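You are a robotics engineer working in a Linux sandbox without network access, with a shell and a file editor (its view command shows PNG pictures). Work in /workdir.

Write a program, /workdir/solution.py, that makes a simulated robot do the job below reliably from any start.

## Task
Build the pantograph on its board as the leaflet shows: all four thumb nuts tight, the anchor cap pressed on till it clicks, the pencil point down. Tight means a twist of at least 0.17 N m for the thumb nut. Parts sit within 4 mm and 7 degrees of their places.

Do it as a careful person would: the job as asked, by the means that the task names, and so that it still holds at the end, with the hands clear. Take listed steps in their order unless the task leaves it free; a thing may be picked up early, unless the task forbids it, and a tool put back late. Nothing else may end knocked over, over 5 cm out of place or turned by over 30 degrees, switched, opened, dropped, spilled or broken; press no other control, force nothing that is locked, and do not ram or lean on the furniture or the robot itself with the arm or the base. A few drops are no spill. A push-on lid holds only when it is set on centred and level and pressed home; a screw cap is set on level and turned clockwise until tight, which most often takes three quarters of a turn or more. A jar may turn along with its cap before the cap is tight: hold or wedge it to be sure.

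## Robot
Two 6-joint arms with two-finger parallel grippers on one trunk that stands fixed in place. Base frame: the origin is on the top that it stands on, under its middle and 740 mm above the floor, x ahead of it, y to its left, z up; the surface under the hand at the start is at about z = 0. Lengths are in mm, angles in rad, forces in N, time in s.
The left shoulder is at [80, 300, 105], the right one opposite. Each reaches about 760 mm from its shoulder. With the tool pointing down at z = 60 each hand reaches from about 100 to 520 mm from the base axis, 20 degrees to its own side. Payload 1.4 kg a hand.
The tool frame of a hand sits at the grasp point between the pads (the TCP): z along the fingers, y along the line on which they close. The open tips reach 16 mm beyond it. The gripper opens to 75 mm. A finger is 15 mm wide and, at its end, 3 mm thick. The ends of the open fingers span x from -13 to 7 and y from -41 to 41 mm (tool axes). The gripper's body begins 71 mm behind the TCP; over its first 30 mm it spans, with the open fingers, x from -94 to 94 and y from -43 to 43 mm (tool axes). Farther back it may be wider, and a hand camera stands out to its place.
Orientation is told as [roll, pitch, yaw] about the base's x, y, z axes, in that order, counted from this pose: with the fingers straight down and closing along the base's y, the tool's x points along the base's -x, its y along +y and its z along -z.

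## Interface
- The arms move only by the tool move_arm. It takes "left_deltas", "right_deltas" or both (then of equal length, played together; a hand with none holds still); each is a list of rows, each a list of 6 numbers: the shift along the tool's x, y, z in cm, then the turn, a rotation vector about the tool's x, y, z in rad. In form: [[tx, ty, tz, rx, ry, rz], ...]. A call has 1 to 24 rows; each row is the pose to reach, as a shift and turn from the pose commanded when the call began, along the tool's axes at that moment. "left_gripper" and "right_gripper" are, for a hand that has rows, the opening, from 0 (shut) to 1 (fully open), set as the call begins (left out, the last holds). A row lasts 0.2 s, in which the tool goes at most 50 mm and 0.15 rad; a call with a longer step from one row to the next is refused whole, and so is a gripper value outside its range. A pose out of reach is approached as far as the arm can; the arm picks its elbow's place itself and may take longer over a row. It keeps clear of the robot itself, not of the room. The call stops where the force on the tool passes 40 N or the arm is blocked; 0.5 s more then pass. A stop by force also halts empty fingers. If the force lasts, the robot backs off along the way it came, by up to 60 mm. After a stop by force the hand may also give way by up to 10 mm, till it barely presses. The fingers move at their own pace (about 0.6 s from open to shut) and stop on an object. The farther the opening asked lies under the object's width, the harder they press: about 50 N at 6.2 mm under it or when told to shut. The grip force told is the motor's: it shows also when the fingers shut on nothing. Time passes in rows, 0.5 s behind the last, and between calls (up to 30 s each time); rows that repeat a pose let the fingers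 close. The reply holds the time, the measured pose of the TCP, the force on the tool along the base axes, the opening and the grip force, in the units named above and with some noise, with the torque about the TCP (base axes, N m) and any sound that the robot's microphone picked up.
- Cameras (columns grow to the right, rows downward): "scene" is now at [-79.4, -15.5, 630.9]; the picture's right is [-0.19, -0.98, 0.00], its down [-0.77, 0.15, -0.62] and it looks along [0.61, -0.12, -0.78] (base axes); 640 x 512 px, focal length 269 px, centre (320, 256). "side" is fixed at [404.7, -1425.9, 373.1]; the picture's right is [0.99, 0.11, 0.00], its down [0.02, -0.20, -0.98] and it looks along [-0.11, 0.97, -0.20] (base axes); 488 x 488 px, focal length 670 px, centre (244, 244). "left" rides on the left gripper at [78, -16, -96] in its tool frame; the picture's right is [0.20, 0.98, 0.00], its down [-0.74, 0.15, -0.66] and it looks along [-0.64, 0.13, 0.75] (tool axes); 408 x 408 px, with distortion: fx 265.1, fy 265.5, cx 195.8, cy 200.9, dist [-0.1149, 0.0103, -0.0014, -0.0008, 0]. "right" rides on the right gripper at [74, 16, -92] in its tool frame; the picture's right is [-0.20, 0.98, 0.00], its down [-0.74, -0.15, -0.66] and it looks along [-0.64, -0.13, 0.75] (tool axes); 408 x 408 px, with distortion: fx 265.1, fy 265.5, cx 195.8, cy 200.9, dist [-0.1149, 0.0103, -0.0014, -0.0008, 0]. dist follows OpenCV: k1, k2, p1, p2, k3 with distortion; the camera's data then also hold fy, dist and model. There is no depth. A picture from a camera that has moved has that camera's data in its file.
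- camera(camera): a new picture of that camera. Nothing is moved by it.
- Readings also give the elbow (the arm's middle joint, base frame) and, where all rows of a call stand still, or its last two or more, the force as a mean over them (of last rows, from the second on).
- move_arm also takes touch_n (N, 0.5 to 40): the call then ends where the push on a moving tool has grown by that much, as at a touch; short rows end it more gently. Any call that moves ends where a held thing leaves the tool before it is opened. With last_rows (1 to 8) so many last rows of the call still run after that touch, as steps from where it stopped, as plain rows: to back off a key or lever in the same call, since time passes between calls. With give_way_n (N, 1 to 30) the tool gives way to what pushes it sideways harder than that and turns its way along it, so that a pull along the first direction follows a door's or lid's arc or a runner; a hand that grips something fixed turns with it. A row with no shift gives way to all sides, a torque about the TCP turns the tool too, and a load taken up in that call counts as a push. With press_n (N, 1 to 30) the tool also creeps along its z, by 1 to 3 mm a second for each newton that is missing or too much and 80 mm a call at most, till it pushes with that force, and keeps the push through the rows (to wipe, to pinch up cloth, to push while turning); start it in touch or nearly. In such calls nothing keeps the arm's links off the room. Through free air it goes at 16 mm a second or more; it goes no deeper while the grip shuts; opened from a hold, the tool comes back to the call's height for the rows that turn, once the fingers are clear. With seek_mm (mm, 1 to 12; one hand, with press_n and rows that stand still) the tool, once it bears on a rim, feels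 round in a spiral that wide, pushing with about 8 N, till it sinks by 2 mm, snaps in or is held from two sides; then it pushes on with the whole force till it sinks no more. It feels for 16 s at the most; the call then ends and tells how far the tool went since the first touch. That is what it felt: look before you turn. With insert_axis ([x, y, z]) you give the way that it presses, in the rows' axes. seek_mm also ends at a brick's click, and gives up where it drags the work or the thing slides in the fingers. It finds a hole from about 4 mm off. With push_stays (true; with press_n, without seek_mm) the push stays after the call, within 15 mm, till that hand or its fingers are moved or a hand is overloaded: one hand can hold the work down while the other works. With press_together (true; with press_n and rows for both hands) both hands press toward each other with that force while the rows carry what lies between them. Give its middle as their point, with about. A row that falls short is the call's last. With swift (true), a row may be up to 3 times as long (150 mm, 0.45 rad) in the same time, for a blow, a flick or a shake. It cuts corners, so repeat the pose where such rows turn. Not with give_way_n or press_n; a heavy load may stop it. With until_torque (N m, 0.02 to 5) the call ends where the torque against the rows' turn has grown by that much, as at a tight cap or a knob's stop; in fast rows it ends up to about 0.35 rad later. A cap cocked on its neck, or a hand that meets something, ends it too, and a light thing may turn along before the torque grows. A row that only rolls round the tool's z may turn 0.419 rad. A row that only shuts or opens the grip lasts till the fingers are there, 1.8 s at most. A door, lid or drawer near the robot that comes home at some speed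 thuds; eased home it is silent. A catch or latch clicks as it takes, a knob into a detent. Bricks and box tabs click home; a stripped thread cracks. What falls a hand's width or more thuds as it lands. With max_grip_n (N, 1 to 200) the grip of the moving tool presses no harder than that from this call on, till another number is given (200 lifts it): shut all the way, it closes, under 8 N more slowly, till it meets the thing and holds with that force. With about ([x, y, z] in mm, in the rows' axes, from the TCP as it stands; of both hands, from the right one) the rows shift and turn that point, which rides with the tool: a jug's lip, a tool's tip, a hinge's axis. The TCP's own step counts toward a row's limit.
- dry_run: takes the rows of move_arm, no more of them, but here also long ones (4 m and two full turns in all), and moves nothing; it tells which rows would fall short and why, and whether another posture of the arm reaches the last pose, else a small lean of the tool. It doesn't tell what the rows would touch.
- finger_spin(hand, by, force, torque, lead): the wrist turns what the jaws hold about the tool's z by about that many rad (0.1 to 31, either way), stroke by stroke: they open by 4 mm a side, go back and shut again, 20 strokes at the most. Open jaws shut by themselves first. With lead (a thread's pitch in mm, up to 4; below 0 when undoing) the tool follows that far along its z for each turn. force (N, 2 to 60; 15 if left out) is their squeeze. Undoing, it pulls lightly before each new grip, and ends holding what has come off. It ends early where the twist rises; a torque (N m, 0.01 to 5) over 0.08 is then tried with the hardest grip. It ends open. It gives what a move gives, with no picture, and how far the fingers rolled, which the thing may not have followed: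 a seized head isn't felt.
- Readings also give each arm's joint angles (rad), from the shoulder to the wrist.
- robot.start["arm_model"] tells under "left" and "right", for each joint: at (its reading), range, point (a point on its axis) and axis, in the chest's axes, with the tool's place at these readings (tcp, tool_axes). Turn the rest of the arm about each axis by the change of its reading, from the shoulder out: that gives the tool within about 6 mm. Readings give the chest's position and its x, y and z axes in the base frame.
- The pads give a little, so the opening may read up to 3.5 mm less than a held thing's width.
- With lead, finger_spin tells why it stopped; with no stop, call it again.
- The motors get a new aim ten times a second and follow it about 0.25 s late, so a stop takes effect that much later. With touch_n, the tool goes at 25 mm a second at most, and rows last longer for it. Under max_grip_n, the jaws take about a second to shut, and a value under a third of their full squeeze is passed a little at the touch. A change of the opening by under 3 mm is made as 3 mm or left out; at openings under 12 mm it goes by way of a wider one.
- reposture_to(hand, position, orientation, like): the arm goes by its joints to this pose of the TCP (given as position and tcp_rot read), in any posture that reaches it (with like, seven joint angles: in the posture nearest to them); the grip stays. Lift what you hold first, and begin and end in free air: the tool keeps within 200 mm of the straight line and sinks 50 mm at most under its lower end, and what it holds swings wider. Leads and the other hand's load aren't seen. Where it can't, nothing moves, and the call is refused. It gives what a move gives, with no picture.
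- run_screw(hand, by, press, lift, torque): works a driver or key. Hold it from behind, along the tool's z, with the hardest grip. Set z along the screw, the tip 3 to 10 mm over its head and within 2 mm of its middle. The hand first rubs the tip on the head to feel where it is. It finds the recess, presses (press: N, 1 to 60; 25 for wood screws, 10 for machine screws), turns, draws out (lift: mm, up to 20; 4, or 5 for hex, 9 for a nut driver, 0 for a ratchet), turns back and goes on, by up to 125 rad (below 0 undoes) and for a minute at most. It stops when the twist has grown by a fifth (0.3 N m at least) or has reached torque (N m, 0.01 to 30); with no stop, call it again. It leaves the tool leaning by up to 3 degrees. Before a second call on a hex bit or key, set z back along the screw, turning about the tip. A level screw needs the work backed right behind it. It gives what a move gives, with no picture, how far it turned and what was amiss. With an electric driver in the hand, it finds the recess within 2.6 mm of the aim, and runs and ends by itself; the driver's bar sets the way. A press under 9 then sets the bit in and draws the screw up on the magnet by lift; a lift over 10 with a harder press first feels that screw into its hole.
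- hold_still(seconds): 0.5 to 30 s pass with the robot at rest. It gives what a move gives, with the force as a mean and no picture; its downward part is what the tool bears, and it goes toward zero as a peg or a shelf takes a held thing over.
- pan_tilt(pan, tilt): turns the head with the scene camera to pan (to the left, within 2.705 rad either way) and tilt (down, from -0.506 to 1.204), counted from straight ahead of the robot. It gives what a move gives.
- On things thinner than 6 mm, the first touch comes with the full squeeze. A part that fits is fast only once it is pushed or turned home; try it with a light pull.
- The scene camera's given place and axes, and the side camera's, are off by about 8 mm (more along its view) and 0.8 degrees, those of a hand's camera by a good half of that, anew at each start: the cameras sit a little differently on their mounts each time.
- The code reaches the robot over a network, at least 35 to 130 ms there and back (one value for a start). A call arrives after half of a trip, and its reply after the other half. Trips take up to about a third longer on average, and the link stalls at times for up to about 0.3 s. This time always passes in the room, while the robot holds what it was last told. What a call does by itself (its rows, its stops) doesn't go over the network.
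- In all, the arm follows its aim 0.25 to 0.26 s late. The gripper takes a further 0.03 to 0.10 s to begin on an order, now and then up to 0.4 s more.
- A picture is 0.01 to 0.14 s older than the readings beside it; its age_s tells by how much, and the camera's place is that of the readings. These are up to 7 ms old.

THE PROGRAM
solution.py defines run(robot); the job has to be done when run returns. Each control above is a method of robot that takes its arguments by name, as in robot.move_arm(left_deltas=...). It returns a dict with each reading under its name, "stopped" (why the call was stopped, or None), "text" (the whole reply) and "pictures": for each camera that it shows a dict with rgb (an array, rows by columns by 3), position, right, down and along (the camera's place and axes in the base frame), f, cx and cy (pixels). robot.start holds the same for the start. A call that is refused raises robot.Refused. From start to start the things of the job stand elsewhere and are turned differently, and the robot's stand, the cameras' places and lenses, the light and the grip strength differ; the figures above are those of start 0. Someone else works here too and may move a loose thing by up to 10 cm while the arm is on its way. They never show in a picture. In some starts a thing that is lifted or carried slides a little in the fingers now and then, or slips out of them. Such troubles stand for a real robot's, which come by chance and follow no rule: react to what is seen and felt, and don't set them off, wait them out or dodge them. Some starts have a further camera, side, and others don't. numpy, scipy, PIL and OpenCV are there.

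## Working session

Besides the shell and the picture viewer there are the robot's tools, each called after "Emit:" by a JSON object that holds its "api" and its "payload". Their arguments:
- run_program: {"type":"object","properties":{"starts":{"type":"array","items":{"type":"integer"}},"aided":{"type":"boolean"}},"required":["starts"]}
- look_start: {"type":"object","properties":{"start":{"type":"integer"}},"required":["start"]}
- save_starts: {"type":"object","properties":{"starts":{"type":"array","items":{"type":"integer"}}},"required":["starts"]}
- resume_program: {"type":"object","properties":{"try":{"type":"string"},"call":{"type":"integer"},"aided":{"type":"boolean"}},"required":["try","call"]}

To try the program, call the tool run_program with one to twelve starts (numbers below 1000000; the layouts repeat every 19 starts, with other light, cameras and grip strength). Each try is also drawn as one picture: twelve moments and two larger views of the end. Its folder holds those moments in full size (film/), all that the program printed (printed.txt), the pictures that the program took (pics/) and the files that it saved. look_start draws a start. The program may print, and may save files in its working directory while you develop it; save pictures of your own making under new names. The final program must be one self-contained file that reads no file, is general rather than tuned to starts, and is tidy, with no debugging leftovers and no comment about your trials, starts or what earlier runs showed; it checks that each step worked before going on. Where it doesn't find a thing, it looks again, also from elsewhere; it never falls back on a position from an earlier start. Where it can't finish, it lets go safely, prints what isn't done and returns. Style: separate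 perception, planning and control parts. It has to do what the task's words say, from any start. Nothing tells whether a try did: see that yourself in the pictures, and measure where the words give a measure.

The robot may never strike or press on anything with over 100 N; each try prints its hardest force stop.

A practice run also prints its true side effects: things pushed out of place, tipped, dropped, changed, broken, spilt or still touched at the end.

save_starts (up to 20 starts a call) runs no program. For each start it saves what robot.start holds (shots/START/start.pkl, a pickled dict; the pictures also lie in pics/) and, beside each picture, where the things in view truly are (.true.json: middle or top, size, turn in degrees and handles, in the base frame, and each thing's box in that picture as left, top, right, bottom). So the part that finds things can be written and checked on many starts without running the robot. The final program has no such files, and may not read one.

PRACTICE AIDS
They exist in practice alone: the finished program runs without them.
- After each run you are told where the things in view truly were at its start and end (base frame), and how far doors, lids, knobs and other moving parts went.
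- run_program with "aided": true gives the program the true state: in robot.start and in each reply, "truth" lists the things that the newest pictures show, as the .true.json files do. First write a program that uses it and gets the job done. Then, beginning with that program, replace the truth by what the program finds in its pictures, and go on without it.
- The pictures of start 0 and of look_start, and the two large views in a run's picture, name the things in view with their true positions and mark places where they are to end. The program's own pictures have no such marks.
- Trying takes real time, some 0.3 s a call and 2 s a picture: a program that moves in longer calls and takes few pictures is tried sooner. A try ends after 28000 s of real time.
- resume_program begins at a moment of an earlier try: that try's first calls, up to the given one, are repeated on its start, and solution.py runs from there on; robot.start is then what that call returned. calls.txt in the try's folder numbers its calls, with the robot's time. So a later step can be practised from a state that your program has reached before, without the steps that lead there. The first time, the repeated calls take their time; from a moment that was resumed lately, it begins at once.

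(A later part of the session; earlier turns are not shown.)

```bash
cd /workdir; cat src/d_tracking.py; 
```

```text
# ======================================================================================================
# Perception: fitting a body's outline to a picture
# ======================================================================================================

def widened(mask, margin):
    return cv2.dilate(mask.astype(np.uint8), cv2.getStructuringElement(cv2.MORPH_ELLIPSE, (2 * margin + 1,) * 2)) > 0


class View:
    """A picture, with the body of the camera that took it."""

    def __init__(self, world, camera, picture):
        self.world, self.camera = world, camera
        self.info = {key: value for key, value in picture.items() if key != 'rgb'}  # DEV
        self.image = cv2.GaussianBlur(picture['rgb'].astype(np.float32), (0, 0), 0.5) + 10
        self.tones = np.log(self.image) @ TONE_OF_RGB.T.astype(np.float32)
        self.size = np.array(self.image.shape[1::-1])
        self.focal = np.array([picture['f'], picture.get('fy', picture['f'])])
        self.centre = np.array([picture['cx'], picture['cy']])
        self.distortion = np.array(picture.get('dist', np.zeros(5)), float)
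        self.glare = widened((self.image[..., :2] > (238, 230)).all(-1) & (self.tones[..., 1] < 0.065), 2)
        self.slopes = {}
        self.mask_fingers()

    def mask_fingers(self):
        self.hidden = self.cover([body for body in self.world.bodies if body.name in ('finger', 'palm')
                                  and body.parent is self.camera.parent], 3)

    def project(self, points):
        x, y = np.moveaxis(points[..., :2] / np.maximum(points[..., 2:], 1.0), -1, 0)
        k1, k2, p1, p2, _ = self.distortion
        square = np.minimum(x * x + y * y, 3.0)
        scale = 1 + k1 * square + k2 * square ** 2
        return np.stack([x * scale + 2 * p1 * x * y + p2 * (square + 2 * x * x),
                         y * scale + 2 * p2 * x * y + p1 * (square + 2 * y * y)], -1) * self.focal + self.centre

    def rays(self, pixels):
        flat = cv2.undistortPoints(((pixels - self.centre) / self.focal).reshape(-1, 1, 2), np.eye(3), self.distortion)
        return unit(np.c_[flat[:, 0], np.ones(len(flat))])

    def pose_of(self, body):
        return inverse(self.world.pose(self.camera)) @ self.world.pose(body)

    def placed(self, but=None):
        """The bodies that are known, each with its pose from the camera."""
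        return [(body, self.pose_of(body)) for body in self.world.bodies if body.known and body.solids and body is not but]

    def inside(self, pixels, margin=2):
        return ((pixels >= margin) & (pixels <= self.size - 1 - margin)).all(-1)

    def index(self, pixels):
        """The rows and columns of pixels."""
        return tuple(np.moveaxis(pixels.round().astype(int).clip(0, self.size - 1), -1, 0)[::-1])

    def shows(self, pixels):
        return self.inside(pixels) & ~self.hidden[self.index(pixels)]

    def silhouette(self, placed, margin):
        """The pixels that these (solid, pose) pairs take up."""
        mask = np.zeros(self.image.shape[:2], np.uint8)
        for solid, pose in placed:
            points = carry(pose, np.vstack([solid.vertices, solid.edges[:, 0]]))
            if (points[:, 2] > 10).sum() > 2:
                pixels = self.project(points[points[:, 2] > 10]).clip(-3000, 3000)
                cv2.fillConvexPoly(mask, cv2.convexHull((pixels * 8).round().astype(np.int32)), 1, shift=3)
        return widened(mask, margin)

    def cover(self, bodies, margin, materials=range(len(MATERIALS))):
        return self.silhouette([(solid, pose) for body in bodies for pose in [self.pose_of(body)] for solid in body.solids
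                                if solid.material in materials], margin)

    def cast(self, rays, placed):
        """For each ray the distance, the solid and the material that it meets first among (body, pose) pairs."""
        camera = self.world.pose(self.camera)
        depth = camera[2, 3] / np.maximum(-rays @ camera[2, :3], 1e-4)
        hit, material = np.zeros(len(rays), np.int64), np.zeros(len(rays), int)
        for body, pose in placed:
            eye, local = place_of(inverse(pose)), rays @ pose[:3, :3]
            for solid in body.solids:
                offset = solid.middle - eye
                near = np.flatnonzero(offset @ offset - np.maximum(local @ offset, 0) ** 2 < solid.radius ** 2)
                if len(near):
                    rate = local[near] @ solid.planes[:, :3].T
                    reach = -(solid.planes[:, :3] @ eye + solid.planes[:, 3]) / np.where(rate == 0, 1e-12, rate)
                    enter, leave = np.where(rate < 0, reach, 0).max(1), np.where(rate >= 0, reach, np.inf).min(1)
                    first = (enter < leave) & (enter < depth[near])
                    near = near[first]
                    depth[near], hit[near], material[near] = enter[first], id(solid), solid.material
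        return depth, hit, material

    def slope(self, scale):
        """The step in tone across each pixel, along the columns and the rows, at this scale."""
        if scale not in self.slopes:
            soft = cv2.GaussianBlur(self.tones, (0, 0), scale)
            gain = 2.5 * np.hypot(scale, 1.0) / 8
            self.slopes[scale] = np.concatenate([cv2.Sobel(soft, -1, 1, 0), cv2.Sobel(soft, -1, 0, 1)], -1) * gain
        return self.slopes[scale]


class Outline:
    """The points of a body's silhouette that a view should show, each with the change of tone across it as it is
    without and with glare. With whole, what rides on the body counts as a part of it. A round part's outline
    tells nothing of its spin."""

    def __init__(self, view, body, pose, whole=False):
        self.view, self.own = view, body.name == 'finger'
        freedoms = np.r_[np.ones(5), body.name not in KINDS or body.kind.turns > 0]
        self.telling = np.outer(freedoms, freedoms)
        eye = place_of(inverse(pose))
        members = [(body, np.eye(4))] + [(other, other.pose) for other in view.world.bodies if whole and other.parent is body]
        solids, frames = zip(*[(solid, frame) for member, frame in members for solid in member.solids if solid.weight])
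        edges = np.vstack([solid.edges @ frame[:3, :3].T + np.outer([1, 0, 0, 0], place_of(frame))
                           for solid, frame in zip(solids, frames)])
        owner = np.repeat(np.arange(len(solids)), [len(solid.edges) for solid in solids])
        facing = np.einsum('nfk,nk->nf', edges[:, 2:], eye - edges[:, 0]) > 0
        spots = carry(pose, edges[:, 0])
        keep = (facing[:, 0] != facing[:, 1]) & (spots[:, 2] > 25) & view.inside(view.project(spots), -25)
        edges, owner = edges[keep], owner[keep]
        self.points, self.tangents, self.outward = edges[:, 0], edges[:, 1], edges[:, 2] + edges[:, 3]
        self.weights, self.contrast = np.zeros(0), np.zeros((2, 0, 3))
        if not len(edges):
            return
        pixels, normals = self.trace(pose)
        placed = [(other, pose @ inverse(view.pose_of(body)) @ view.pose_of(other) if other is body or other.rides_on(body)
                   else view.pose_of(other)) for other in view.world.bodies if other.known and other.solids]
        probes = pixels + np.array([-0.6, 0.6, 3.0, -2.2])[:, None, None] * normals
        depth, hit, material = (part.reshape(4, -1) for part in view.cast(view.rays(probes), placed))
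        distance = np.linalg.norm(self.points - eye, axis=1)
        flat = np.array([solid.flat for solid in solids])[owner]
        step = np.array([table[material[0]] - table[material[1]] for table in (TONE_TABLE, GLARE_TABLE)])
        if self.own:
            step[:] = TONES['gripper']
        strength = (step ** 2) @ TONE_TRUST
        contrast = (step * TONE_TRUST) / np.maximum(strength, 0.02)[..., None]
        stray = np.maximum(*[np.abs(((TONE_TABLE[material[far]] - TONE_TABLE[material[near]]) * contrast[0]).sum(1))
                             for near, far in ((1, 2), (0, 3))])
        keep = ((hit[0] == np.array([id(solid) for solid in solids])[owner]) & (material[0] != material[1])
                & (depth[1] > distance * 0.985) & (stray < 0.45) & (strength[0] > 0.02))
        resting = ~flat & (depth[1] < distance + 1.5)
        weights = np.array([solid.weight for solid in solids])[owner] * np.where(resting | (stray > 0), 0.3, 1.0)
        self.points, self.tangents, self.outward = self.points[keep], self.tangents[keep], self.outward[keep]
        self.weights, self.contrast = weights[keep], contrast[:, keep]
        self.dev = [solids[k] for k in owner[keep]], resting[keep]  # DEV

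    def trace(self, pose):
        """Where the points fall in the picture, and the outward normals there."""
        project = self.view.project
        pixels = project(carry(pose, self.points))
        normals = unit(project(carry(pose, self.points + 0.1 * self.tangents)) - pixels)[:, ::-1] * [1, -1]
        out = project(carry(pose, self.points + 0.1 * self.outward)) - pixels
        return pixels, normals * np.where((normals * out).sum(1) < 0, -1, 1)[:, None]

    def motion(self, pose):
        """How a twist of the body moves the points in the picture (n x 2 x 6)."""
        project = self.view.project
        pixels = project(carry(pose, self.points))
        along = np.stack([project(carry(pose, self.points + 0.1 * axis)) - pixels for axis in (X, Y, Z)], -1) / 0.1
        return np.concatenate([along, np.cross(self.points[:, None], along)], -1)

    def visible(self, pixels):
        return self.view.inside(pixels) if self.own else self.view.shows(pixels)

    def search(self, pose, covariance, random):
        """The pose within the covariance at which the outline meets the picture's edges best, by sampling."""
        subset = random.permutation(len(self.points))[:90]
        values, vectors = np.linalg.eigh(covariance)
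        root = vectors * np.sqrt(np.maximum(values, 0))
        pixels, normals = (part[subset] for part in self.trace(pose))
        motion = self.motion(pose)[subset] @ root
        wanted = -(normals[:, :, None] * self.contrast[:, subset, None]).reshape(2, -1, 6).astype(np.float32)
        reach = np.sqrt(np.mean(np.sum(motion ** 2, (1, 2))))
        if reach < 1.5:
            return pose
        rates, axes = np.linalg.eigh(np.einsum('nij,nik->jk', motion, motion) / len(subset))
        draws = np.vstack([np.zeros(6), random.normal(size=(int(np.clip(reach * 120, 300, 3000)), 6))])
        for scale in [scale for scale in (4, 2) if reach > 2.5 * scale] + [1, 1]:
            moved = pixels + np.einsum('nij,kj->kni', motion, draws)
            index = self.view.index(moved)
            responses = np.einsum('kni,vni->vkn', self.view.slope(scale)[index], wanted).clip(-0.3, 0.8)
            response = np.where(self.view.glare[index], responses.max(0), responses[0])
            score = np.where(self.visible(moved), response, 0.15) @ self.weights[subset] / self.weights[subset].sum()
            best = draws[np.argsort(0.008 * (draws ** 2).sum(1) - score)[:15]]
            jitter = axes * np.minimum(0.5, 0.8 * scale / np.sqrt(np.maximum(rates, 1e-9)))
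            draws = np.vstack([best, np.repeat(best, 50, 0) + random.normal(size=(750, 6)) @ jitter.T])
        return pose @ pose_of(root @ best[0])

    def measure(self, pose, reach):
        """For each point whether it is in view, whether an edge lies within reach, and how far outward."""
        pixels, normals = self.trace(pose)
        steps = np.arange(-reach - 2, reach + 2.01, 0.5)
        lines = pixels[:, None] + steps[:, None] * normals[:, None]
        seen = self.visible(pixels[:, None] + np.array([-2, 0, 2])[:, None] * normals[:, None]).all(1)
        profile = np.mean([cv2.remap(self.view.image, (lines + side * normals[:, None, ::-1] * [1, -1]).astype(np.float32),
                                     None, cv2.INTER_LINEAR, borderMode=cv2.BORDER_REPLICATE) for side in (-0.8, 0, 0.8)], 0)
        inner, outer, steps, index = profile[:, :-6], profile[:, 6:], steps[3:-3], np.arange(len(profile))
        responses = np.einsum('nsk,vnk->vns', np.log(inner / outer), self.contrast @ TONE_OF_RGB)
        responses[1] *= self.view.glare[self.view.index(lines[:, 3:-3])]
        glaring = (responses[0].max(1).clip(0) < responses[1].max(1).clip(0, 0.45)).astype(int)
        response, channels = responses[glaring, index], self.contrast[glaring, index] @ TONE_OF_RGB
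        peak = np.argmax(np.minimum(response, 1.5) * (1 - 0.35 * (steps / reach) ** 2) + 0.05 * response, 1)
        level = (inner + outer)[index, peak]
        linear = np.einsum('nsk,nk->ns', (profile[:, 1:-5] - profile[:, 5:-1]) / level[:, None], channels)
        close = np.abs(np.arange(len(steps)) - peak[:, None]) <= 2
        top = np.argmax(np.where(close, linear, -np.inf), 1).clip(1, len(steps) - 2)
        before, at, after = (linear[index, top + k] for k in (-1, 0, 1))
        offset = steps[top] + 0.25 * np.clip((before - after) / np.minimum(before - 2 * at + after, -1e-6), -2, 2)
        return seen, seen & (response[index, peak] > 0.22) & (at >= np.maximum(before, after)), offset, normals

    def fit(self, pose, prior, covariance, reaches):
        """Draws the outline onto the edges; gives the Fit."""
        stiffness = np.zeros((7, 7))
        stiffness[:6, :6] = np.linalg.inv(covariance + spread(*[1e-2] * 3, *[1e-4] * 3))
        stiffness[6, 6] = 1 / 0.25 ** 2
        for reach in reaches:
            seen, found, offset, normals = self.measure(pose, reach)
            rows = np.c_[np.einsum('ni,nij->nj', normals, self.motion(pose)), np.ones(len(offset))]
            weights = self.weights * found / max(1.0, (self.weights * found).sum() / 40)
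            pull, step = np.r_[twist_of(inverse(pose) @ prior), 0], np.zeros(7)
            for scale in (reach / 2, reach / 3, reach / 4, reach / 4):
                trust = weights / (1 + ((offset - rows @ step) / scale) ** 2) / (0.15 * reach + 0.1) ** 2
                normal, slope = rows.T @ (rows * trust[:, None]), rows.T @ (trust * offset)
                step = np.linalg.solve(normal + stiffness, slope + stiffness @ pull)
            pose = pose @ pose_of(step[:6])
        good = found & (np.abs(offset - rows @ step) < 0.9)
        share = normal[:6, 6] / (normal[6, 6] + stiffness[6, 6])
        information = (normal[:6, :6] - np.outer(share, normal[6, :6])) * self.telling
        rest = slope[:6] - share * slope[6] - information @ step[:6]
        free = np.linalg.solve(information + spread(*[0.5] * 3, *[20] * 3), rest * np.diag(self.telling))
        return Fit(pose, pose @ pose_of(free), information, self.weights @ good, self.weights @ seen)


class Fit:
    """pose heeds the prior, seen only the picture. support and expected are weighted counts of outline points."""

    def __init__(self, pose, seen=None, information=None, support=0.0, expected=0.0):
        self.pose, self.seen, self.information, self.support, self.expected = pose, seen, information, support, expected
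        self.quality = support / (expected + 1)
        self.good = support > 8 and self.quality > 0.55


RANDOM = np.random.default_rng(0)


def track(view, body, pose, covariance, whole=False):
    """Fits the body to the picture from a pose in the camera's frame and that pose's covariance."""
    outline = Outline(view, body, pose, whole)
    if len(outline.points) < 6:
        return Fit(pose)
    covariance = covariance * outline.telling
    fit = outline.fit(outline.search(pose, covariance, RANDOM), pose, covariance, (4, 3))
    outline = Outline(view, body, fit.pose, whole)
    return outline.fit(fit.pose, pose, covariance, (3, 2, 2)) if len(outline.points) >= 6 else Fit(pose)
```

```bash
cd /workdir; cat src/e_finding.py
```

```text
# ======================================================================================================
# Perception: the height of things, and finding them by their colours
# ======================================================================================================

class Terrain:
    """The height of all that stands on the table, but for some bodies, on a grid."""
    CORNER, CELL, SHAPE = np.array([-300.0, -900.0]), 1.5, np.array([760, 1200])
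    REACHES = (1.5, 4.5, 9.0, 18.0)
    DEPTHS = {'pine pocket': 5.0, 'walnut pocket': BOARD_TOP - POCKET_FLOOR}

    def __init__(self, world, spared=()):
        self.heights = np.zeros(self.SHAPE, np.float32)
        for body in world.bodies:
            if body.known and body not in spared and not any(body.rides_on(arm) for arm in world.arms.values()):
                for solid in body.solids:
                    self.add(solid, world.pose(body))
        sizes = [2 * round(reach / self.CELL) + 1 for reach in self.REACHES]
        self.widened = [cv2.dilate(self.heights, cv2.getStructuringElement(cv2.MORPH_ELLIPSE, (size, size))).ravel()
                        for size in sizes]

    def add(self, solid, pose):
        depth = self.DEPTHS.get(MATERIALS[solid.material])
        corners = (carry(pose, solid.vertices)[:, :2] - self.CORNER) / self.CELL
        low, high = np.clip([corners.min(0), corners.max(0) + 2], 0, self.SHAPE).astype(int)
        if (solid.flat and not depth) or (high <= low).any():
            return
        inside = np.zeros(high - low, np.uint8)
        cv2.fillConvexPoly(inside, cv2.convexHull(((corners - low)[:, ::-1] * 8).round().astype(np.int32)), 1, shift=3)
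        cells = np.argwhere(inside) + low
        planes = solid.planes @ inverse(pose)
        planes = planes[planes[:, 2] > 0.1]
        tops = (-((cells * self.CELL + self.CORNER) @ planes[:, :2].T + planes[:, 3]) / planes[:, 2]).min(1)
        self.heights[tuple(cells.T)] = tops - depth if depth else np.maximum(self.heights[tuple(cells.T)], tops)

    def cells(self, points):
        rows, columns = (((points[..., k] - self.CORNER[k]) / self.CELL + 0.5).astype(np.int32).clip(0, self.SHAPE[k] - 1)
                         for k in (0, 1))
        return rows * int(self.SHAPE[1]) + columns

    def under(self, points):
        return self.heights.ravel()[self.cells(points)]

    def gap(self, poses, points, enough):
        """For each pose, about how near these points that ride with it come to anything, up to enough."""
        gaps = []
        for batch in np.array_split(poses.astype(np.float32), len(poses) // 200 + 1):
            placed = (batch[:, :3, :3] @ points.T.astype(np.float32) + batch[:, :3, 3:]).transpose(0, 2, 1)
            cells = self.cells(placed)
            gaps.append(np.min([np.maximum((placed[..., 2] - widened[cells]).min(1), inner)
                                for inner, widened in zip((-np.inf,) + self.REACHES, self.widened) if inner < enough], 0))
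        return np.minimum(np.concatenate(gaps), enough)


# The tones that the materials have from above, against the table, and how much they vary. Sheen makes them
# lighter and paler at once.
COLOURS = {'table': ((-0.1, 0, 0), (0.3, 0.035, 0.045)), 'paper': ((0.4, 0, 0), (0.2, 0.035, 0.045)),
           'walnut': ((-0.55, 0.275, 0.23), (0.22, 0.04, 0.055)), 'pine': ((-0.1, 0.125, 0.22), (0.32, 0.028, 0.05)),
           'beech': ((-0.25, 0.215, 0.29), (0.3, 0.034, 0.045)), 'brass': ((-0.65, 0.27, 0.78), (0.4, 0.09, 0.2)),
           'black': ((-1.35, 0.08, 0.09), (0.33, 0.09, 0.13)), 'red': ((-0.9, 0.78, 0.15), (0.37, 0.18, 0.15)),
           'blue': ((-0.6, -0.45, -0.35), (0.4, 0.18, 0.13))}
WHITENING = np.linalg.cholesky(np.linalg.inv([[1, -0.35, -0.3], [-0.35, 1, 0.65], [-0.3, 0.65, 1]]))
LOOK_ALIKES = {'red': ['ring'], 'black': ['walnut pocket', 'gripper']}


class Colours:
    """Tells for each pixel of a view how much it looks like each material, from -0.5 to 1."""

    def __init__(self, view):
        self.view, world = view, view.world
        self.blocked = view.hidden | view.cover([body for body in world.bodies if body.known and body.name in
                                                 ('stand', 'leaflet')], 2) | self.arms()
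        tones = view.tones - self.grey()
        self.distances = {name: np.square((tones - mean) / sigma @ WHITENING).sum(-1) / 2 + np.log(sigma).sum()
                          for name, (mean, sigma) in COLOURS.items()}

    def arms(self):
        view, mask = self.view, np.zeros(self.view.image.shape[:2], np.uint8)
        for hand, arm in view.world.arms.items():
            if not view.camera.rides_on(arm):
                balls = [(*place_of(pose), radius) for pose, radius in zip(links(hand, arm.joints), (45, 42, 55, 50, 50))]
                balls += [(*carry(arm.tool(), (0, 0, -95)), 105), (*carry(arm.tool(), (0, 0, 0)), 48)]
                for ball in np.vstack([np.linspace(a, b, 10) for a, b in zip(balls, balls[1:])]):
                    point = carry(inverse(view.world.pose(view.camera)), ball[:3])
                    if point[2] > max(ball[3], 0.4 * np.linalg.norm(point)):
                        radius = view.focal[0] * ball[3] * np.linalg.norm(point) ** 0.5 / point[2] ** 1.5
                        cv2.circle(mask, view.project(point).round().astype(int).tolist(), int(radius), 1, -1)
        return mask > 0

    def grey(self):
        """The tone that the table has in this picture, judged from the surfaces that are known."""
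        view = self.view
        pixels = np.argwhere(~self.blocked[::8, ::8]) * 8
        rays = view.rays(pixels[:, ::-1].astype(float))
        depth, _, material = view.cast(rays, view.placed())
        x, y, _ = carry(view.world.pose(view.camera), rays * depth[:, None]).T
        far = 450 if all(body.known for body in view.world.bodies if 'board' in body.name) else 165
        names = np.array(MATERIALS)[material]
        sure = np.isin(names, ('walnut', 'pine')) | ((names == 'table') & (x > 0) & (x < far) & (np.abs(y) < 420))
        if sure.sum() < 20:
            names[:], sure[:] = 'table', True
        return np.median(view.tones[tuple(pixels[sure].T)] - [COLOURS[name][0] for name in names[sure]], 0)

    def evidence(self, *names):
        own, other = (np.min([distance for name, distance in self.distances.items() if (name in names) == wanted], 0)
                      for wanted in (True, False))
        return np.where(self.blocked, 0, np.clip((other - own) / 1.5, -0.5, 1)).astype(np.float32)

    def unexplained(self, part):
        """The evidence for each of a part's colours, less what other known things account for."""
        others, found = [body for body in self.view.world.bodies if body.known and body is not part], {}
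        for colour in part.kind.colours:
            alike = [MATERIALS.index(name) for name in [colour] + LOOK_ALIKES.get(colour, [])]
            evidence = self.evidence(colour)
            evidence[self.view.glare & (evidence < 0) & (colour == 'brass')] = 0
            found[colour] = np.where(self.view.cover(others, 2, alike), np.minimum(evidence, -0.1), evidence)
        return found


def likeness(view, evidence, part, pose):
    """How well the part, in a pose from the camera, covers its colours in the view and nothing else: 1 at best, and
    not a number where the view cannot tell."""
    reach = 2 * int(6 * view.focal[0] / max(np.linalg.norm(place_of(pose)), 100)) + 1
    whole, scores = view.silhouette([(solid, pose) for solid in part.solids], 0), []
    if whole.sum() < 8:
        return np.nan
    rays = view.rays(np.argwhere(whole)[:, ::-1].astype(float))
    depth, _, material = view.cast(rays, [(part, pose)])
    free = view.cast(rays, view.placed(but=part))[0] > depth - 3
    for colour, image in evidence.items():
        own, mask = material == MATERIALS.index(colour), np.zeros(whole.shape, np.uint8)
        mask[whole] = own
        values = image[whole][own & free]
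        if np.count_nonzero(values) > max(8, 0.3 * own.sum()):
            close = image[cv2.dilate(mask, np.ones((reach, reach))) > 0]
            scores.append(values.sum() / max(np.maximum(close, 0).sum(), np.abs(values).sum()))
    return np.mean(scores) if scores else np.nan


def end_patches(part):
    """Spots on a bar near its two ends, and spots beyond them."""
    half = part.solids[0].vertices[:, 0].max()
    return np.array([ring(5, BAR_THICKNESS, 8, (side * (half + beyond), 0)) for beyond in (-35, 30) for side in (-1, 1)])


def ends_seen(view, evidence, part, pose):
    """Tells bars apart by their length: for each end patch, 1 if the view agrees, -1 if not, 0 if it cannot tell."""
    if not part.kind.is_bar:
        return np.ones(4)
    pixels = view.project(carry(pose, end_patches(part)))
    wood = np.max(list(evidence.values()), 0)[view.index(pixels)] * view.inside(pixels)
    there, absent = wood.mean(1) > 0.4, wood.mean(1) < np.array([-0.25, -0.25, 0, 0])
    return np.where((wood != 0).all(1), (1 * there - absent) * [1, 1, -1, -1], 0)


def plausibility(view, evidence, part, pose):
    """The likeness, less for a bar whose ends are not seen, and none for one of the wrong length."""
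    ends = ends_seen(view, evidence, part, pose)
    return likeness(view, evidence, part, pose) * (0.6 + 0.1 * ends.sum()) * (ends.min() >= 0)


def face_seen(view, nut, pose):
    """Tells a nut's faces apart: the flat one is evenly lit, the one with the collar is not. From -1 to 1 as the view
    disagrees or agrees with the pose; 0 if it cannot tell."""
    facing = unit(place_of(inverse(pose)) - nut.kind.middle)[2]
    points = np.vstack([ring(radius, NUT_HEIGHT if facing > 0 else NUT_COLLAR - 1.5) for radius in range(5, 10)])
    spots, others = carry(pose, points), view.placed(but=nut)
    pixels = view.project(spots)
    free = view.shows(pixels) & (view.cast(unit(spots), others)[0] > np.linalg.norm(spots, axis=1) - 1)
    if abs(facing) < 0.5 or free.mean() < 0.95 or view.glare[view.index(pixels)].mean() > 0.3:
        return 0.0
    soft = cv2.GaussianBlur(view.tones[..., 0], (0, 0), 0.8)
    lightness = cv2.remap(soft, pixels[None].astype(np.float32), None, cv2.INTER_LINEAR)[0]
    smooth = np.c_[points[:, :2], np.ones(len(points)), np.hypot(*points[:, :2].T)]
    unevenness = np.std(lightness - smooth @ np.linalg.lstsq(smooth, lightness, rcond=None)[0])
    return -np.sign(facing) * np.clip(np.log(unevenness / 0.05 + 1e-3), -1, 1)


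def sightings(view, evidence, footprint, height, yaws, cell, count):
    """Lays the evidence flat at a height and gives the best (score, pose) matches of a convex footprint in it."""
    grid = np.stack([*np.meshgrid(np.arange(-40, 660, cell), np.arange(-620, 700, cell), indexing='ij')], -1)
    points = carry(inverse(view.world.pose(view.camera)) @ shift(0, 0, height), np.pad(grid, ((0, 0), (0, 0), (0, 1))))
    pixels = np.where(points[..., 2:] > 0.3 * np.linalg.norm(points, axis=-1, keepdims=True), view.project(points), -9)
    flat = cv2.remap(evidence, pixels.astype(np.float32), None, cv2.INTER_LINEAR)
    rim = int(np.ceil(9 / cell))
    half = int(np.linalg.norm(footprint[:, :2], axis=1).max() / cell) + rim + 3
    scores = []
    for yaw in yaws:
        shape = np.zeros((2 * half + 1,) * 2, np.uint8)
        corners = (carry(turn(Z * yaw), footprint)[:, 1::-1] / cell + half) * 8
        cv2.fillConvexPoly(shape, cv2.convexHull(corners.round().astype(np.int32)), 1, shift=3)
        inner, outer = (cv2.dilate(shape, cv2.getStructuringElement(cv2.MORPH_ELLIPSE, (2 * k + 1,) * 2)) for k in (1, 1 + rim))
        inside, around = (cv2.filter2D(image, -1, mask / mask.sum(), borderType=cv2.BORDER_CONSTANT)
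                          for image, mask in ((flat, shape), (np.maximum(flat, 0), outer - inner)))
        scores.append(inside - 0.8 * around)
    reachable = np.min([apart(grid, arm_base(hand)) for hand in HANDS], 0) < 560
    score, which, found = np.where(reachable, np.max(scores, 0), -1), np.argmax(scores, 0), []
    for _ in range(count):
        best = np.unravel_index(score.argmax(), score.shape)
        pose = shift(*grid[best], height) @ turn(Z * yaws[which[best]])
        found.append((score[best], pose))
        score[(np.abs((grid - grid[best]) @ pose[:2, :2]) < np.maximum(0.8 * np.ptp(footprint[:, :2], axis=0), 20)).all(-1)] = -1
    return found


def part_sightings(view, evidence, part, count):
    """The (score, pose) pairs of where a view shows something like the part; each lies on the ray to its middle."""
    kind = part.kind
    footprint = carry(kind.lying(turn(Y * kind.rests[0] * DEG)), kind.solids[0].vertices)
    long = np.ptp(footprint[:, 0]) > 40
    found = sightings(view, np.max(list(evidence.values()), 0), footprint * [1, 0.9, 1] if long else footprint * 0.8,
                      25, np.arange(0, 180, 4 if long else 180) * DEG, 2.5, count)
    return [(score, pose) for score, pose in found if score > (0.12 if long else 0.2)]


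def attitudes(kind, yaw):
    """The ways that a part may lie, the usual ones first, each with whether that is a flat and steady one."""
    if kind.is_bar:
        return [(turn(Z * (yaw + half)), steady) for steady in (True, False) for half in (0, np.pi)[:3 - kind.turns]]
    if 0 not in kind.rests:
        return [(turn(Z * (yaw + half)) @ turn(Y * 90 * DEG), steady) for steady in (True, False) for half in (0, np.pi)]
    ways = [(turn(Y * tilt * DEG) @ turn(Z * yaw * DEG), True) for tilt in kind.rests if tilt != 90
            for yaw in ((0, 20, 40) if kind.turns else (0,))]
    leaning = [(90, 12, True), (25, 6, False), (52, 8, False), (120, 8, False)]
    return ways + [(turn(Z * 2 * np.pi * k / count) @ turn(Y * tilt * DEG), steady)
                   for tilt, count, steady in leaning for k in range(count)]


def resting_poses(terrain, kind, eye, sighting, attitude):
    """The poses with this attitude, borne by the terrain, whose middle lies on the ray from the eye to a sighting.
    A bar that fits nowhere is taken to lie where it fits best."""
    lying, ray, ways = kind.lying(attitude), place_of(sighting) - eye, []
    least_borne, most_blocked = (0.04, 0.03) if kind.is_bar else (0.3, 0.45)
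    around = terrain.under(place_of(sighting) + np.vstack([ring(radius, 0) for radius in range(0, 49, 8)]))
    for level in np.unique(around[around < 60].round()):
        x, y, _ = eye + ray * (level + carry(lying, kind.middle)[2] - eye[2]) / ray[2]
        pose = shift(x, y, level) @ lying
        skin = carry(pose, kind.skin)
        heights = terrain.under(skin) - level
        borne, blocked = np.mean(np.abs(heights[skin[:, 2] < level + 1.5]) < 1.5), np.mean(heights > 1.5)
        ways.append((max(least_borne - borne, blocked - most_blocked), pose))
    ways.sort(key=lambda way: way[0])
    return [pose for rank, (misfit, pose) in enumerate(ways) if misfit < 0 or (kind.is_bar and ways[0][0] >= 0 and rank < 2)]


def sliding(pose, distance, angle, lift=0.02, tilt=1e-4, point=(0, 0, 0)):
    """The covariance, in a body's own axes, of its moving about on a level top."""
    axes = adjoint(shift(*point) @ inverse(pose) @ shift(*place_of(pose)))
    return axes @ spread(distance, distance, lift, tilt, tilt, angle) @ axes.T


class Guess:
    """A way that a part may lie, with its pose counted from a nearby body, and how well views bear it out."""

    def __init__(self, world, part, near, pose, steady):
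        self.part, self.near, self.steady, self.scores, self.ends = part, near, steady, [], np.zeros(4)
        self.first = self.pose = inverse(world.pose(near)) @ pose
        self.covariance = self.doubt(pose)

    def doubt(self, pose):
        kind = self.part.kind
        return sliding(pose, *((5, 0.05) if kind.is_bar else (3, 0.25)),
                       *((0.4, 0.005) if self.steady else (4, 0.1) if kind.is_bar else (2, 0.2)), kind.middle)

    @property
    def score(self):
        standing = self.part.kind.is_pivot and tilt_of(self.first) < 0.1
        lifted = abs(carry(self.pose, self.part.kind.middle)[2] - carry(self.first, self.part.kind.middle)[2])
        return (np.mean(self.scores) + self.steady * (0.06 - 0.02 * np.clip(lifted - 1.5, 0, 5)) + 0.06 * standing
                - 0.5 * (self.ends.min() < 0))

    def test(self, view, evidence):
        """Fits the guess to one more view and scores its outline and its colours; False if it is not in view."""
        frame, covariance = view.pose_of(self.near), self.covariance + spread(*[0.6] * 3, *[0.005] * 3)
        fit = track(view, self.part, frame @ self.pose, covariance)
        if fit.information is None:
            return False
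        self.pose = inverse(frame) @ fit.pose
        self.covariance = np.linalg.inv(np.linalg.inv(covariance) + 0.5 * fit.information)
        self.ends += ends_seen(view, evidence, self.part, fit.pose)
        self.scores.append(0.5 * (fit.quality + np.nan_to_num(likeness(view, evidence, self.part, fit.pose), nan=0.4)))
        if self.part.name == 'thumb nut':
            self.scores[-1] += 0.15 * min(face_seen(view, self.part, fit.pose), 0)
        self.dev = getattr(self, 'dev', []) + [(round(fit.quality, 2), round(float(2 * self.scores[-1] - fit.quality), 2))]  # DEV
        return True

    def settled(self):
        """The fitted pose; for a steady one, with the height and the tilt that it must have."""
        if not self.steady:
            return self.pose
        before, after = (carry(pose, self.part.kind.middle) for pose in (self.first, self.pose))
        return shift(*(after - before)[:2]) @ about(before, turn(Z * yaw_of(self.pose @ inverse(self.first)))) @ self.first
```

```bash
cd /workdir; cat src/f_bench.py src/j_job.py
```

```text
# ======================================================================================================
# Perception: keeping track of the things on the table
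# ======================================================================================================

PART_NAMES = ('pencil', 'socket bar', 'plain long bar', *['short bar'] * 2, 'tracer pivot', *['black pivot'] * 3,
              *['thumb nut'] * 4, 'anchor cap')
FACING_ROBOT = np.arange(-130, -49, 4) * DEG


class Bench:
    """The robot's two hands and all that it knows of the table. seated holds the parts that are built in, and
    astray tells that a board is no longer where it is thought to be."""

    def __init__(self, robot):
        self.robot, self.world = robot, World()
        add = self.world.add
        self.hands = [Hand(robot, self.world, name) for name in HANDS]
        for hand, other in zip(self.hands, self.hands[::-1]):
            hand.other = other
        self.head = add('head', [], None, np.eye(4))
        self.head_camera = add('camera', [], self.head, np.eye(4), spread(6, 6, 11, 0.01, 0.01, 0.01))
        self.stand, self.leaflet = add('stand', stand_solids(), None, np.eye(4)), add('leaflet', leaflet_solids())
        self.board = add('pantograph board', board_solids())
        self.rack, self.tray = add('bar board', rack_solids()), add('pivot board', tray_solids())
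        self.boards = [self.board, self.rack, self.tray]
        self.parts = [add(name, KINDS[name].solids) for name in PART_NAMES]
        self.seated, self.astray, self.view = [], False, None

    def pose(self, body):
        return self.world.pose(body)

    def middle(self, part):
        return carry(self.pose(part), part.kind.middle)

    def loose(self):
        return [part for part in self.parts if part not in self.seated and all(part is not hand.held for hand in self.hands)]

    def board_near(self, place):
        return min(self.boards, key=lambda board: apart(place_of(board.pose), place))

    def forget(self, body):
        self.world.put(body, None, None, np.zeros((6, 6)))

    def unsettle(self, body, distance, angle):
        self.world.doubt(body, sliding(self.pose(body), distance, angle))

    def lay(self, part, pose, covariance):
        """Starts the estimate of a loose part, counted from the board that it lies on, if any."""
        under = [board for board in self.boards
                 if (np.abs(place_of(inverse(self.pose(board)) @ pose)) < board.solids[0].vertices.max(0))[:2].all()]
        parent = under[0] if under else None
        self.world.put(part, parent, inverse(self.pose(parent)) @ pose, covariance)

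    def gripped(self, hand, part, grip):
        """The part is now between the jaws, which have centred it and laid their faces against it."""
        world = self.world
        world.hand_over(part, hand.model)
        hand.held = part
        say('in hand', twist_of(part.pose @ grip) * [1, 1, 1, 1e3, 1e3, 1e3])  # DEV
        axes = adjoint(grip @ shift(0, 0, 8))
        world.doubt(part, axes @ spread(0.4, 2, 0.3, 0.04, 0.01, 0.04) @ axes.T)
        world.doubt(part, spread(0, 0, 0, 0, 0, 0.2 * part.kind.is_pivot))
        trust = np.diag([0, 1 / 0.2 ** 2, 0, 1 / 0.006 ** 2, 0, part.kind.is_bar / 0.006 ** 2])
        back = np.linalg.inv(axes)
        world.fuse(hand.model, part, inverse(grip), back.T @ trust @ back, np.zeros((6, 6)))

    # Measuring things that are about where they are thought to be

    def fit(self, body, extra=0.0, whole=False):
        """Fits a body to the newest view; extra is more doubt about its pose."""
        pose, matrix = self.world.between(self.view.camera, body)
        covariance = matrix @ self.world.covariance @ matrix.T + extra
        fit = track(self.view, body, pose, covariance, whole)
        log_fit(self.view, body, pose, covariance, fit)  # DEV
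        return fit

    def measure(self, body, extra=None, least=0.0):
        """Takes a good fit into the estimate. Where the body is not where it should be, tries with extra doubt."""
        fit, camera = self.fit(body), self.view.camera
        if extra is not None and fit.expected > 12 and fit.quality < 0.7:
            first, second = self.fit(body, whole=True), self.fit(body, extra, whole=True)
            if second.quality > max(first.quality + 0.2, 0.72) and second.support > first.support + 6:
                say('MOVED', body.name, twist_of(inverse(first.pose) @ second.pose) * [1, 1, 1, 1e3, 1e3, 1e3])  # DEV
                self.world.doubt(body, extra)
                self.world.fuse(camera, body, second.seen, second.information, spread(*[0.5] * 3, *[0.003] * 3))
                fit = self.fit(body)
        if fit.good and fit.quality > least:
            floor = spread(*[0.05] * 3, *[2e-4] * 3) if body in self.boards else spread(*[0.2] * 3, *[0.005] * 3)
            self.world.fuse(camera, body, fit.seen, fit.information, floor)
        return fit

    def look(self, hand, part=None, extra=None):
        """Takes a picture with the hand's camera, measures the boards and what is built, and gives the part's fit."""
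        reply = self.robot.camera(camera=hand.name)
        hand.listen(reply)
        view = self.view = View(self.world, hand.camera, reply['pictures'][hand.name])
        if hand.held is None and hand.width > 12 and hand.finger_looks < 6:
            hand.finger_looks += 1
            for finger in hand.fingers:
                self.measure(finger)
            view.mask_fingers()

        def distance(body):
            return np.linalg.norm(place_of(view.pose_of(body)))

        for board in sorted(self.boards, key=distance):
            if distance(board) < 420:
                self.follow_board(board)
        for other in self.seated:
            if other is not part and distance(other) < 240:
                self.measure(other)
        fit = part and self.measure(part, extra)
        log_look(self, hand)  # DEV
        return fit

    def follow_board(self, board):
        for distance, angle in ((6, 0.04), (20, 0.08)):
            fit = self.measure(board, sliding(self.pose(board), distance, angle))
            if fit.expected < 50 or fit.quality > 0.25:
                return
        if not self.astray:
            self.astray = True
            raise Setback(f'the {board.name} is no longer where it was')

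    # Finding things

    def survey(self, pan=0.0):
        """Takes a picture from the head, and finds in it the boards and parts that are not where they were."""
        self.robot.pan_tilt(pan=pan, tilt=1.0)
        picture = self.robot.camera(camera='scene')['pictures']['scene']
        self.head.pose = camera_pose(picture)
        self.view = View(self.world, self.head_camera, picture)
        self.find_boards()
        if all(board.known for board in self.boards):
            self.find_parts()
        log_look(self, None)  # DEV

    def find_boards(self):
        view, lost = self.view, [board for board in self.boards if not (board.known and self.measure(board).good)]
        if not lost:
            return
        colours = Colours(view)

        def matches(board, woods, top, count):
            found = sightings(view, colours.evidence(*woods), board.solids[0].vertices, top, FACING_ROBOT, 6, count)
            return [pose @ shift(0, 0, -top) for score, pose in found if score > 0.25]

        walnut, pine = matches(self.board, ['walnut'], BOARD_TOP, 1), matches(self.rack, ['pine', 'beech'], PINE_TOP, 2)
        if self.rack.known:
            pine.sort(key=lambda pose: apart(place_of(pose), place_of(self.rack.pose)))
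        else:
            beech, back = colours.evidence('beech'), inverse(self.pose(view.camera))
            pine.sort(key=lambda pose: -beech[view.silhouette([(self.rack.solids[0], back @ pose)], 0)].mean())
        for board, pose in [*zip([self.board], walnut), *zip([self.rack, self.tray], pine if len(pine) == 2 else [])]:
            if board in lost:
                self.world.put(board, None, pose, sliding(pose, 7, 0.04))
                self.measure(board)
        if self.board.known and not self.leaflet.known:
            pose = self.board.pose @ shift(25, 160, 0)
            self.world.put(self.leaflet, None, pose, spread(40, 22, 0.1, 1e-3, 1e-3, 0.06))
            fit = max((self.fit(self.leaflet) for _ in range(4)), key=lambda fit: fit.support)
            self.leaflet.pose = self.pose(view.camera) @ fit.pose if fit.quality > 0.3 else pose

    def find_parts(self, but=None):
        """Forgets the loose parts that the newest view does not show in their places, and seeks those that are lost."""
        colours, loose = Colours(self.view), [part for part in self.loose() if part is not but]
        terrain = Terrain(self.world, loose)
        for part in loose:
            if part.known and plausibility(self.view, colours.unexplained(part), part, self.view.pose_of(part)) < 0.1:
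                self.forget(part)
        for part in loose:
            if not part.known:
                self.find(part, colours.unexplained(part), terrain)

    def find(self, part, evidence, terrain):
        """Lays a part where it best fits the newest view, lying in its usual way; a place far from its board counts less."""
        def score(pose):
            return plausibility(self.view, evidence, part, inverse(self.pose(self.view.camera)) @ pose)

        poses = [pose for _, sighting in part_sightings(self.view, evidence, part, 3)
                 for pose, _ in self.ways_to_lie(terrain, part, sighting, 2 if part.name == 'socket bar' else 1)]
        ways = [(np.nan_to_num(score(pose)) * np.interp(apart(place_of(pose), self.home(part)), (350, 600), (1, 0.15)), pose)
                for pose in poses]
        ways += [(max(0.3, 3 * np.nan_to_num(score(pose), nan=1)), pose) for pose in self.in_tube(part)]
        best, pose = max(ways, key=lambda way: way[0], default=(0, None))
        say('found', part.name, '%.2f' % best, pose is not None and (place_of(pose), tilt_of(pose) / DEG))  # DEV
        if best > 0.15:
            self.lay(part, pose, sliding(pose, 4, 0.05))

    def home(self, part):
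        return place_of((self.rack if part.kind.is_bar else self.tray).pose)

    def shows(self, part, least=0.2):
        """Whether the newest view has the part's colours where the part should be, or cannot tell."""
        return not likeness(self.view, Colours(self.view).unexplained(part), part, self.view.pose_of(part)) < least

    def in_tube(self, part):
        return [self.pose(self.tray) @ shift(*TUBE_SITE, TUBE_FLOOR)] if part.name == 'pencil' else []

    def ways_to_lie(self, terrain, part, sighting, most=None):
        eye = place_of(self.pose(self.view.camera))
        return [(pose, steady) for attitude, steady in attitudes(part.kind, yaw_of(sighting))[:most]
                for pose in resting_poses(terrain, part.kind, eye, sighting, attitude)]

    def sight(self, part, place):
        """Where the newest view shows something like the part, as near to a place as may be."""
        found = part_sightings(self.view, Colours(self.view).unexplained(part), part, 4)
        return max(found, key=lambda pair: pair[0] - apart(place_of(pair[1]), place) / 80, default=(0, None))[1]

    def guesses(self, part, sighting):
        """The ways that the part may lie at a sighting."""
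        near = self.board_near(place_of(sighting))
        ways = self.ways_to_lie(Terrain(self.world, self.loose()), part, sighting)
        ways += [(pose, False) for pose in self.in_tube(part) if apart(place_of(pose), place_of(sighting)) < 70]
        self.lay(part, sighting, sliding(sighting, 4, 0.05))
        return [Guess(self.world, part, near, pose, steady) for pose, steady in ways]

    def weed(self, guesses, count):
        """Tests guesses against the newest view and keeps the best."""
        evidence = Colours(self.view).unexplained(guesses[0].part) if guesses else None
        return sorted((guess for guess in guesses if guess.test(self.view, evidence)), key=lambda guess: -guess.score)[:count]

    def adopt(self, guess):
        """Takes a guess for the truth; another part that was thought to be there is not."""
        part, pose = guess.part, self.pose(guess.near) @ guess.settled()
        self.lay(part, pose, guess.doubt(pose))
        self.measure(part, least=0.7)
        for other in self.loose():
            if other is not part and other.known and apart(self.middle(other), self.middle(part)) < 17:
                self.forget(other)


# ======================================================================================================
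# The job: the leaflet's steps in their order
# ======================================================================================================

LOWER_LEVEL, UPPER_LEVEL = SEAT, SEAT + BAR_THICKNESS
STUD_TOP = POCKET_FLOOR + PIVOT_HEIGHT
ATTEMPTS = 7
MISHAPS = (Setback, ArithmeticError, LookupError, ValueError)


class Seat:
    """Where a part belongs on the board, and the part once it is there. mouth is the height at which it begins to go
    in, and rest how far over its place it may stop while it is held. tolerance tells how well it has to be
    lined up and play how loosely it sits. guide is another seat with a point of its part, which this one follows."""

    def __init__(self, name, label, place, mouth, tolerance, play, rest=0.0, guide=None):
        self.name, self.label, self.place, self.entry = name, label, place, mouth - place[2, 3]
        self.tolerance, self.play, self.rest, self.guide = np.array(tolerance), spread(*play), rest, guide
        self.part, self.transfer, self.trial, self.done = None, None, np.eye(4), False

    def pose(self, bench):
        pose = bench.pose(bench.board) @ self.place
        if self.guide:
            seat, point = self.guide
            pose[:2, 3] = carry(bench.pose(seat.part), point)[:2]
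        return pose @ self.trial


def leaflet_steps():
    def bar(name, first, second, level):
        (x, y), (dx, dy) = np.add(SITES[first], SITES[second]) / 2, np.subtract(SITES[second], SITES[first])
        return Seat(name, f'the {name} from the {first} to the {second} place', shift(x, y, level) @ turn(Z * np.arctan2(dy, dx)),
                    STUD_TOP, (0.4, 0.4, 1.5, 0.012, 0.012, 0.005), (0.6, 0.6, 0.3, 0.01, 0.005, 0.006))

    pivots = {site: Seat('tracer pivot' if site == 'tracer' else 'black pivot', f'the pivot in the {site} pocket',
                         shift(*SITES[site], POCKET_FLOOR), BOARD_TOP,
                         (0.35, 0.35, 1.5, 0.02, 0.02, 0.015), (0.4, 0.4, 0.2, 0.012, 0.012, 0.03), 2) for site in JOINT_SITES}
    bars = [bar('plain long bar', 'anchor', 'top', LOWER_LEVEL), bar('short bar', 'tracer', 'right', LOWER_LEVEL),
            bar('socket bar', 'top', 'pencil', UPPER_LEVEL), bar('short bar', 'left', 'tracer', UPPER_LEVEL)]
    exact = (0.35, 0.35, 1.5, 0.015, 0.015, 0.2)
    nuts = [Seat('thumb nut', f'the thumb nut on the {site} pivot', shift(*SITES[site], UPPER_LEVEL + BAR_THICKNESS), STUD_TOP,
                 exact, (0.6, 0.6, 1, 0.02, 0.02, 0), 6, (pivots[site], Z * PIVOT_HEIGHT)) for site in JOINT_SITES]
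    cap = Seat('anchor cap', 'the anchor cap', shift(*SITES['anchor'], UPPER_LEVEL), ANCHOR_TOP, exact,
               (0.4, 0.4, 0.5, 0.02, 0.02, 0), 4)
    pencil = Seat('pencil', 'the pencil in its socket', shift(*SITES['pencil'], BOARD_TOP), UPPER_LEVEL + 22,
                  (0.6, 0.6, 1.5, 0.015, 0.015, 0.2), (2, 2, 1.5, 0.05, 0.05, 0), 2, (bars[2], X * BAR_PITCH))
    return [*pivots.values(), *bars, *nuts, cap, pencil]


def prepare(bench, attempt):
    """Finds the things, and lets each hand learn its arm's errors over the board nearest to it."""
    for hand in bench.hands:
        if not hand.parked:
            hand.glide(shift(0, 0, max(150 - hand.tool[2, 3], 0)) @ hand.tool, STEADY)
    overview(bench)
    for hand in bench.hands:
        board = bench.board_near(arm_base(hand.name) + 250 * X)
        for _ in view_twice(bench, place_of(board.pose) + Z * PINE_TOP, 115 + 10 * attempt, [hand]):
            bench.look(hand)
            bench.find_parts()


def fetch(bench, seat, attempt):
    """Takes a part for the seat. It is pushed clear first where it cannot be taken as it lies, and set down on the way
    where it has to change hands or be turned over. One that is found in the seat stays there."""
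    parts = sorted((part for part in bench.loose() if part.name == seat.name), key=functools.partial(hardship, bench))
    part = parts[attempt // 2 % len(parts)]
    for _ in range(9):
        locate(bench, part)
        if sits_in(bench, part, seat) and (part.name != 'anchor cap' or caught(bench, part)):
            return build_in(bench, part, seat)
        transfer = plan_transfer(bench, part, seat, min(attempt, 4))
        if transfer is None:
            push_clear(bench, part, 1 + attempt)
            continue
        seat.transfer = transfer
        take(bench, part, transfer, attempt < 4)
        if transfer.final:
            return
        set_down(bench, transfer.hand, transfer.target)
        checkpoint(bench)  # DEV
    raise Setback(f'the {part.name} could not be brought to its place')


def fit_in(bench, seat, attempt):
    """Puts a part in its seat. A nut is given its first turn and the cap is pressed home before they are let go."""
    if seat.transfer and seat.transfer.hand.held and not seat.transfer.final:
        set_down(bench, seat.transfer.hand, seat.transfer.target)
    if not any(hand.held for hand in bench.hands):
        fetch(bench, seat, attempt)
    if seat.part:
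        return
    hand, part = seat.transfer.hand, seat.transfer.hand.held
    insert(bench, hand, seat, seat.transfer.target)
    if seat.name == 'thumb nut':
        with contextlib.suppress(Setback):
            twist(hand, bench.middle(part), sweep_of(bench, hand), 0.14, SNUG_TORQUE)
    if seat.name == 'anchor cap' and not hand.press(place_of(part.pose), np.arange(6, 47, 5)):
        raise Setback('the anchor cap has not clicked')
    leave_seated(bench, hand, seat)
    checkpoint(bench)  # DEV


def carry_out(bench, seat, attempt):
    if seat.part is None:
        fit_in(bench, seat, attempt)
    if seat.name == 'thumb nut':
        tighten(bench, seat)
    seat.done = True
    tell('DONE', seat.label[4:], attempt)  # DEV


def free_hand(bench, hand, anyhow):
    """Gets a hand clear after a setback. What it holds is set down if it will stay as it is set, or anyhow."""
    part = hand.held
    if part and not holds(hand, part.kind):
        hand.held = None
        bench.forget(part)
    if hand.held and caught(bench, part):
        if anyhow:
            let_go(bench, hand)
    elif hand.held:
        hand.glide(shift(0, 0, 30) @ hand.tool)
        stop = plan_stop(bench, hand, anyhow)
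        if stop is not None:
            set_down(bench, hand, stop)
    elif not hand.parked:
        hand.relax(hand.width + PLAY_TO_GRIP if hand.squeeze > 5 else None, rows=2)
        hand.glide(hand.tool @ shift(0, 0, -30), STEADY)


def persist(bench, step):
    """Tries a step again and again, with the hands freed in between; the step is told how many attempts have failed."""
    for attempt in range(ATTEMPTS):
        try:
            if bench.astray:
                overview(bench)
            return step(attempt)
        except MISHAPS as mishap:
            log_mishap(mishap)  # DEV
            if attempt == ATTEMPTS - 1:
                raise
            for hand in bench.hands:
                with contextlib.suppress(*MISHAPS):
                    free_hand(bench, hand, False)


def work(bench, steps):
    for seat in steps:
        if not seat.done:
            persist(bench, functools.partial(carry_out, bench, seat))
            checkpoint(bench)  # DEV


def withdraw(bench):
    """Lets go of whatever is held, and takes both hands away from the work."""
    for hand in bench.hands:
        for _ in range(3):
            with contextlib.suppress(*MISHAPS):
                if hand.held or hand.squeeze > 5:
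                    free_hand(bench, hand, True)
                if not hand.held:
                    park(hand)


def review(bench, steps):
    """Takes a last look from the head; a step whose part is missing from its place is not done after all."""
    with contextlib.suppress(*MISHAPS):
        bench.survey()
        for seat in steps:
            say('review', seat.label, seat.done and likeness(bench.view, Colours(bench.view).unexplained(seat.part), seat.part, bench.view.pose_of(seat.part)))  # DEV
            seat.done = seat.done and bench.shows(seat.part, 0.0)


def run(robot):
    robot = Counting(robot)  # DEV
    bench, steps = Bench(robot), leaflet_steps()
    bench.steps = steps  # DEV
    try:
        persist(bench, functools.partial(prepare, bench))
        checkpoint(bench)  # DEV
        work(bench, steps)
    except MISHAPS as mishap:
        print(f'Stopped: {mishap}.')
    withdraw(bench)
    review(bench, steps)
    checkpoint(bench)  # DEV
    for seat in steps:
        if not seat.done:
            print(f'Not done: {seat.label}.')
```

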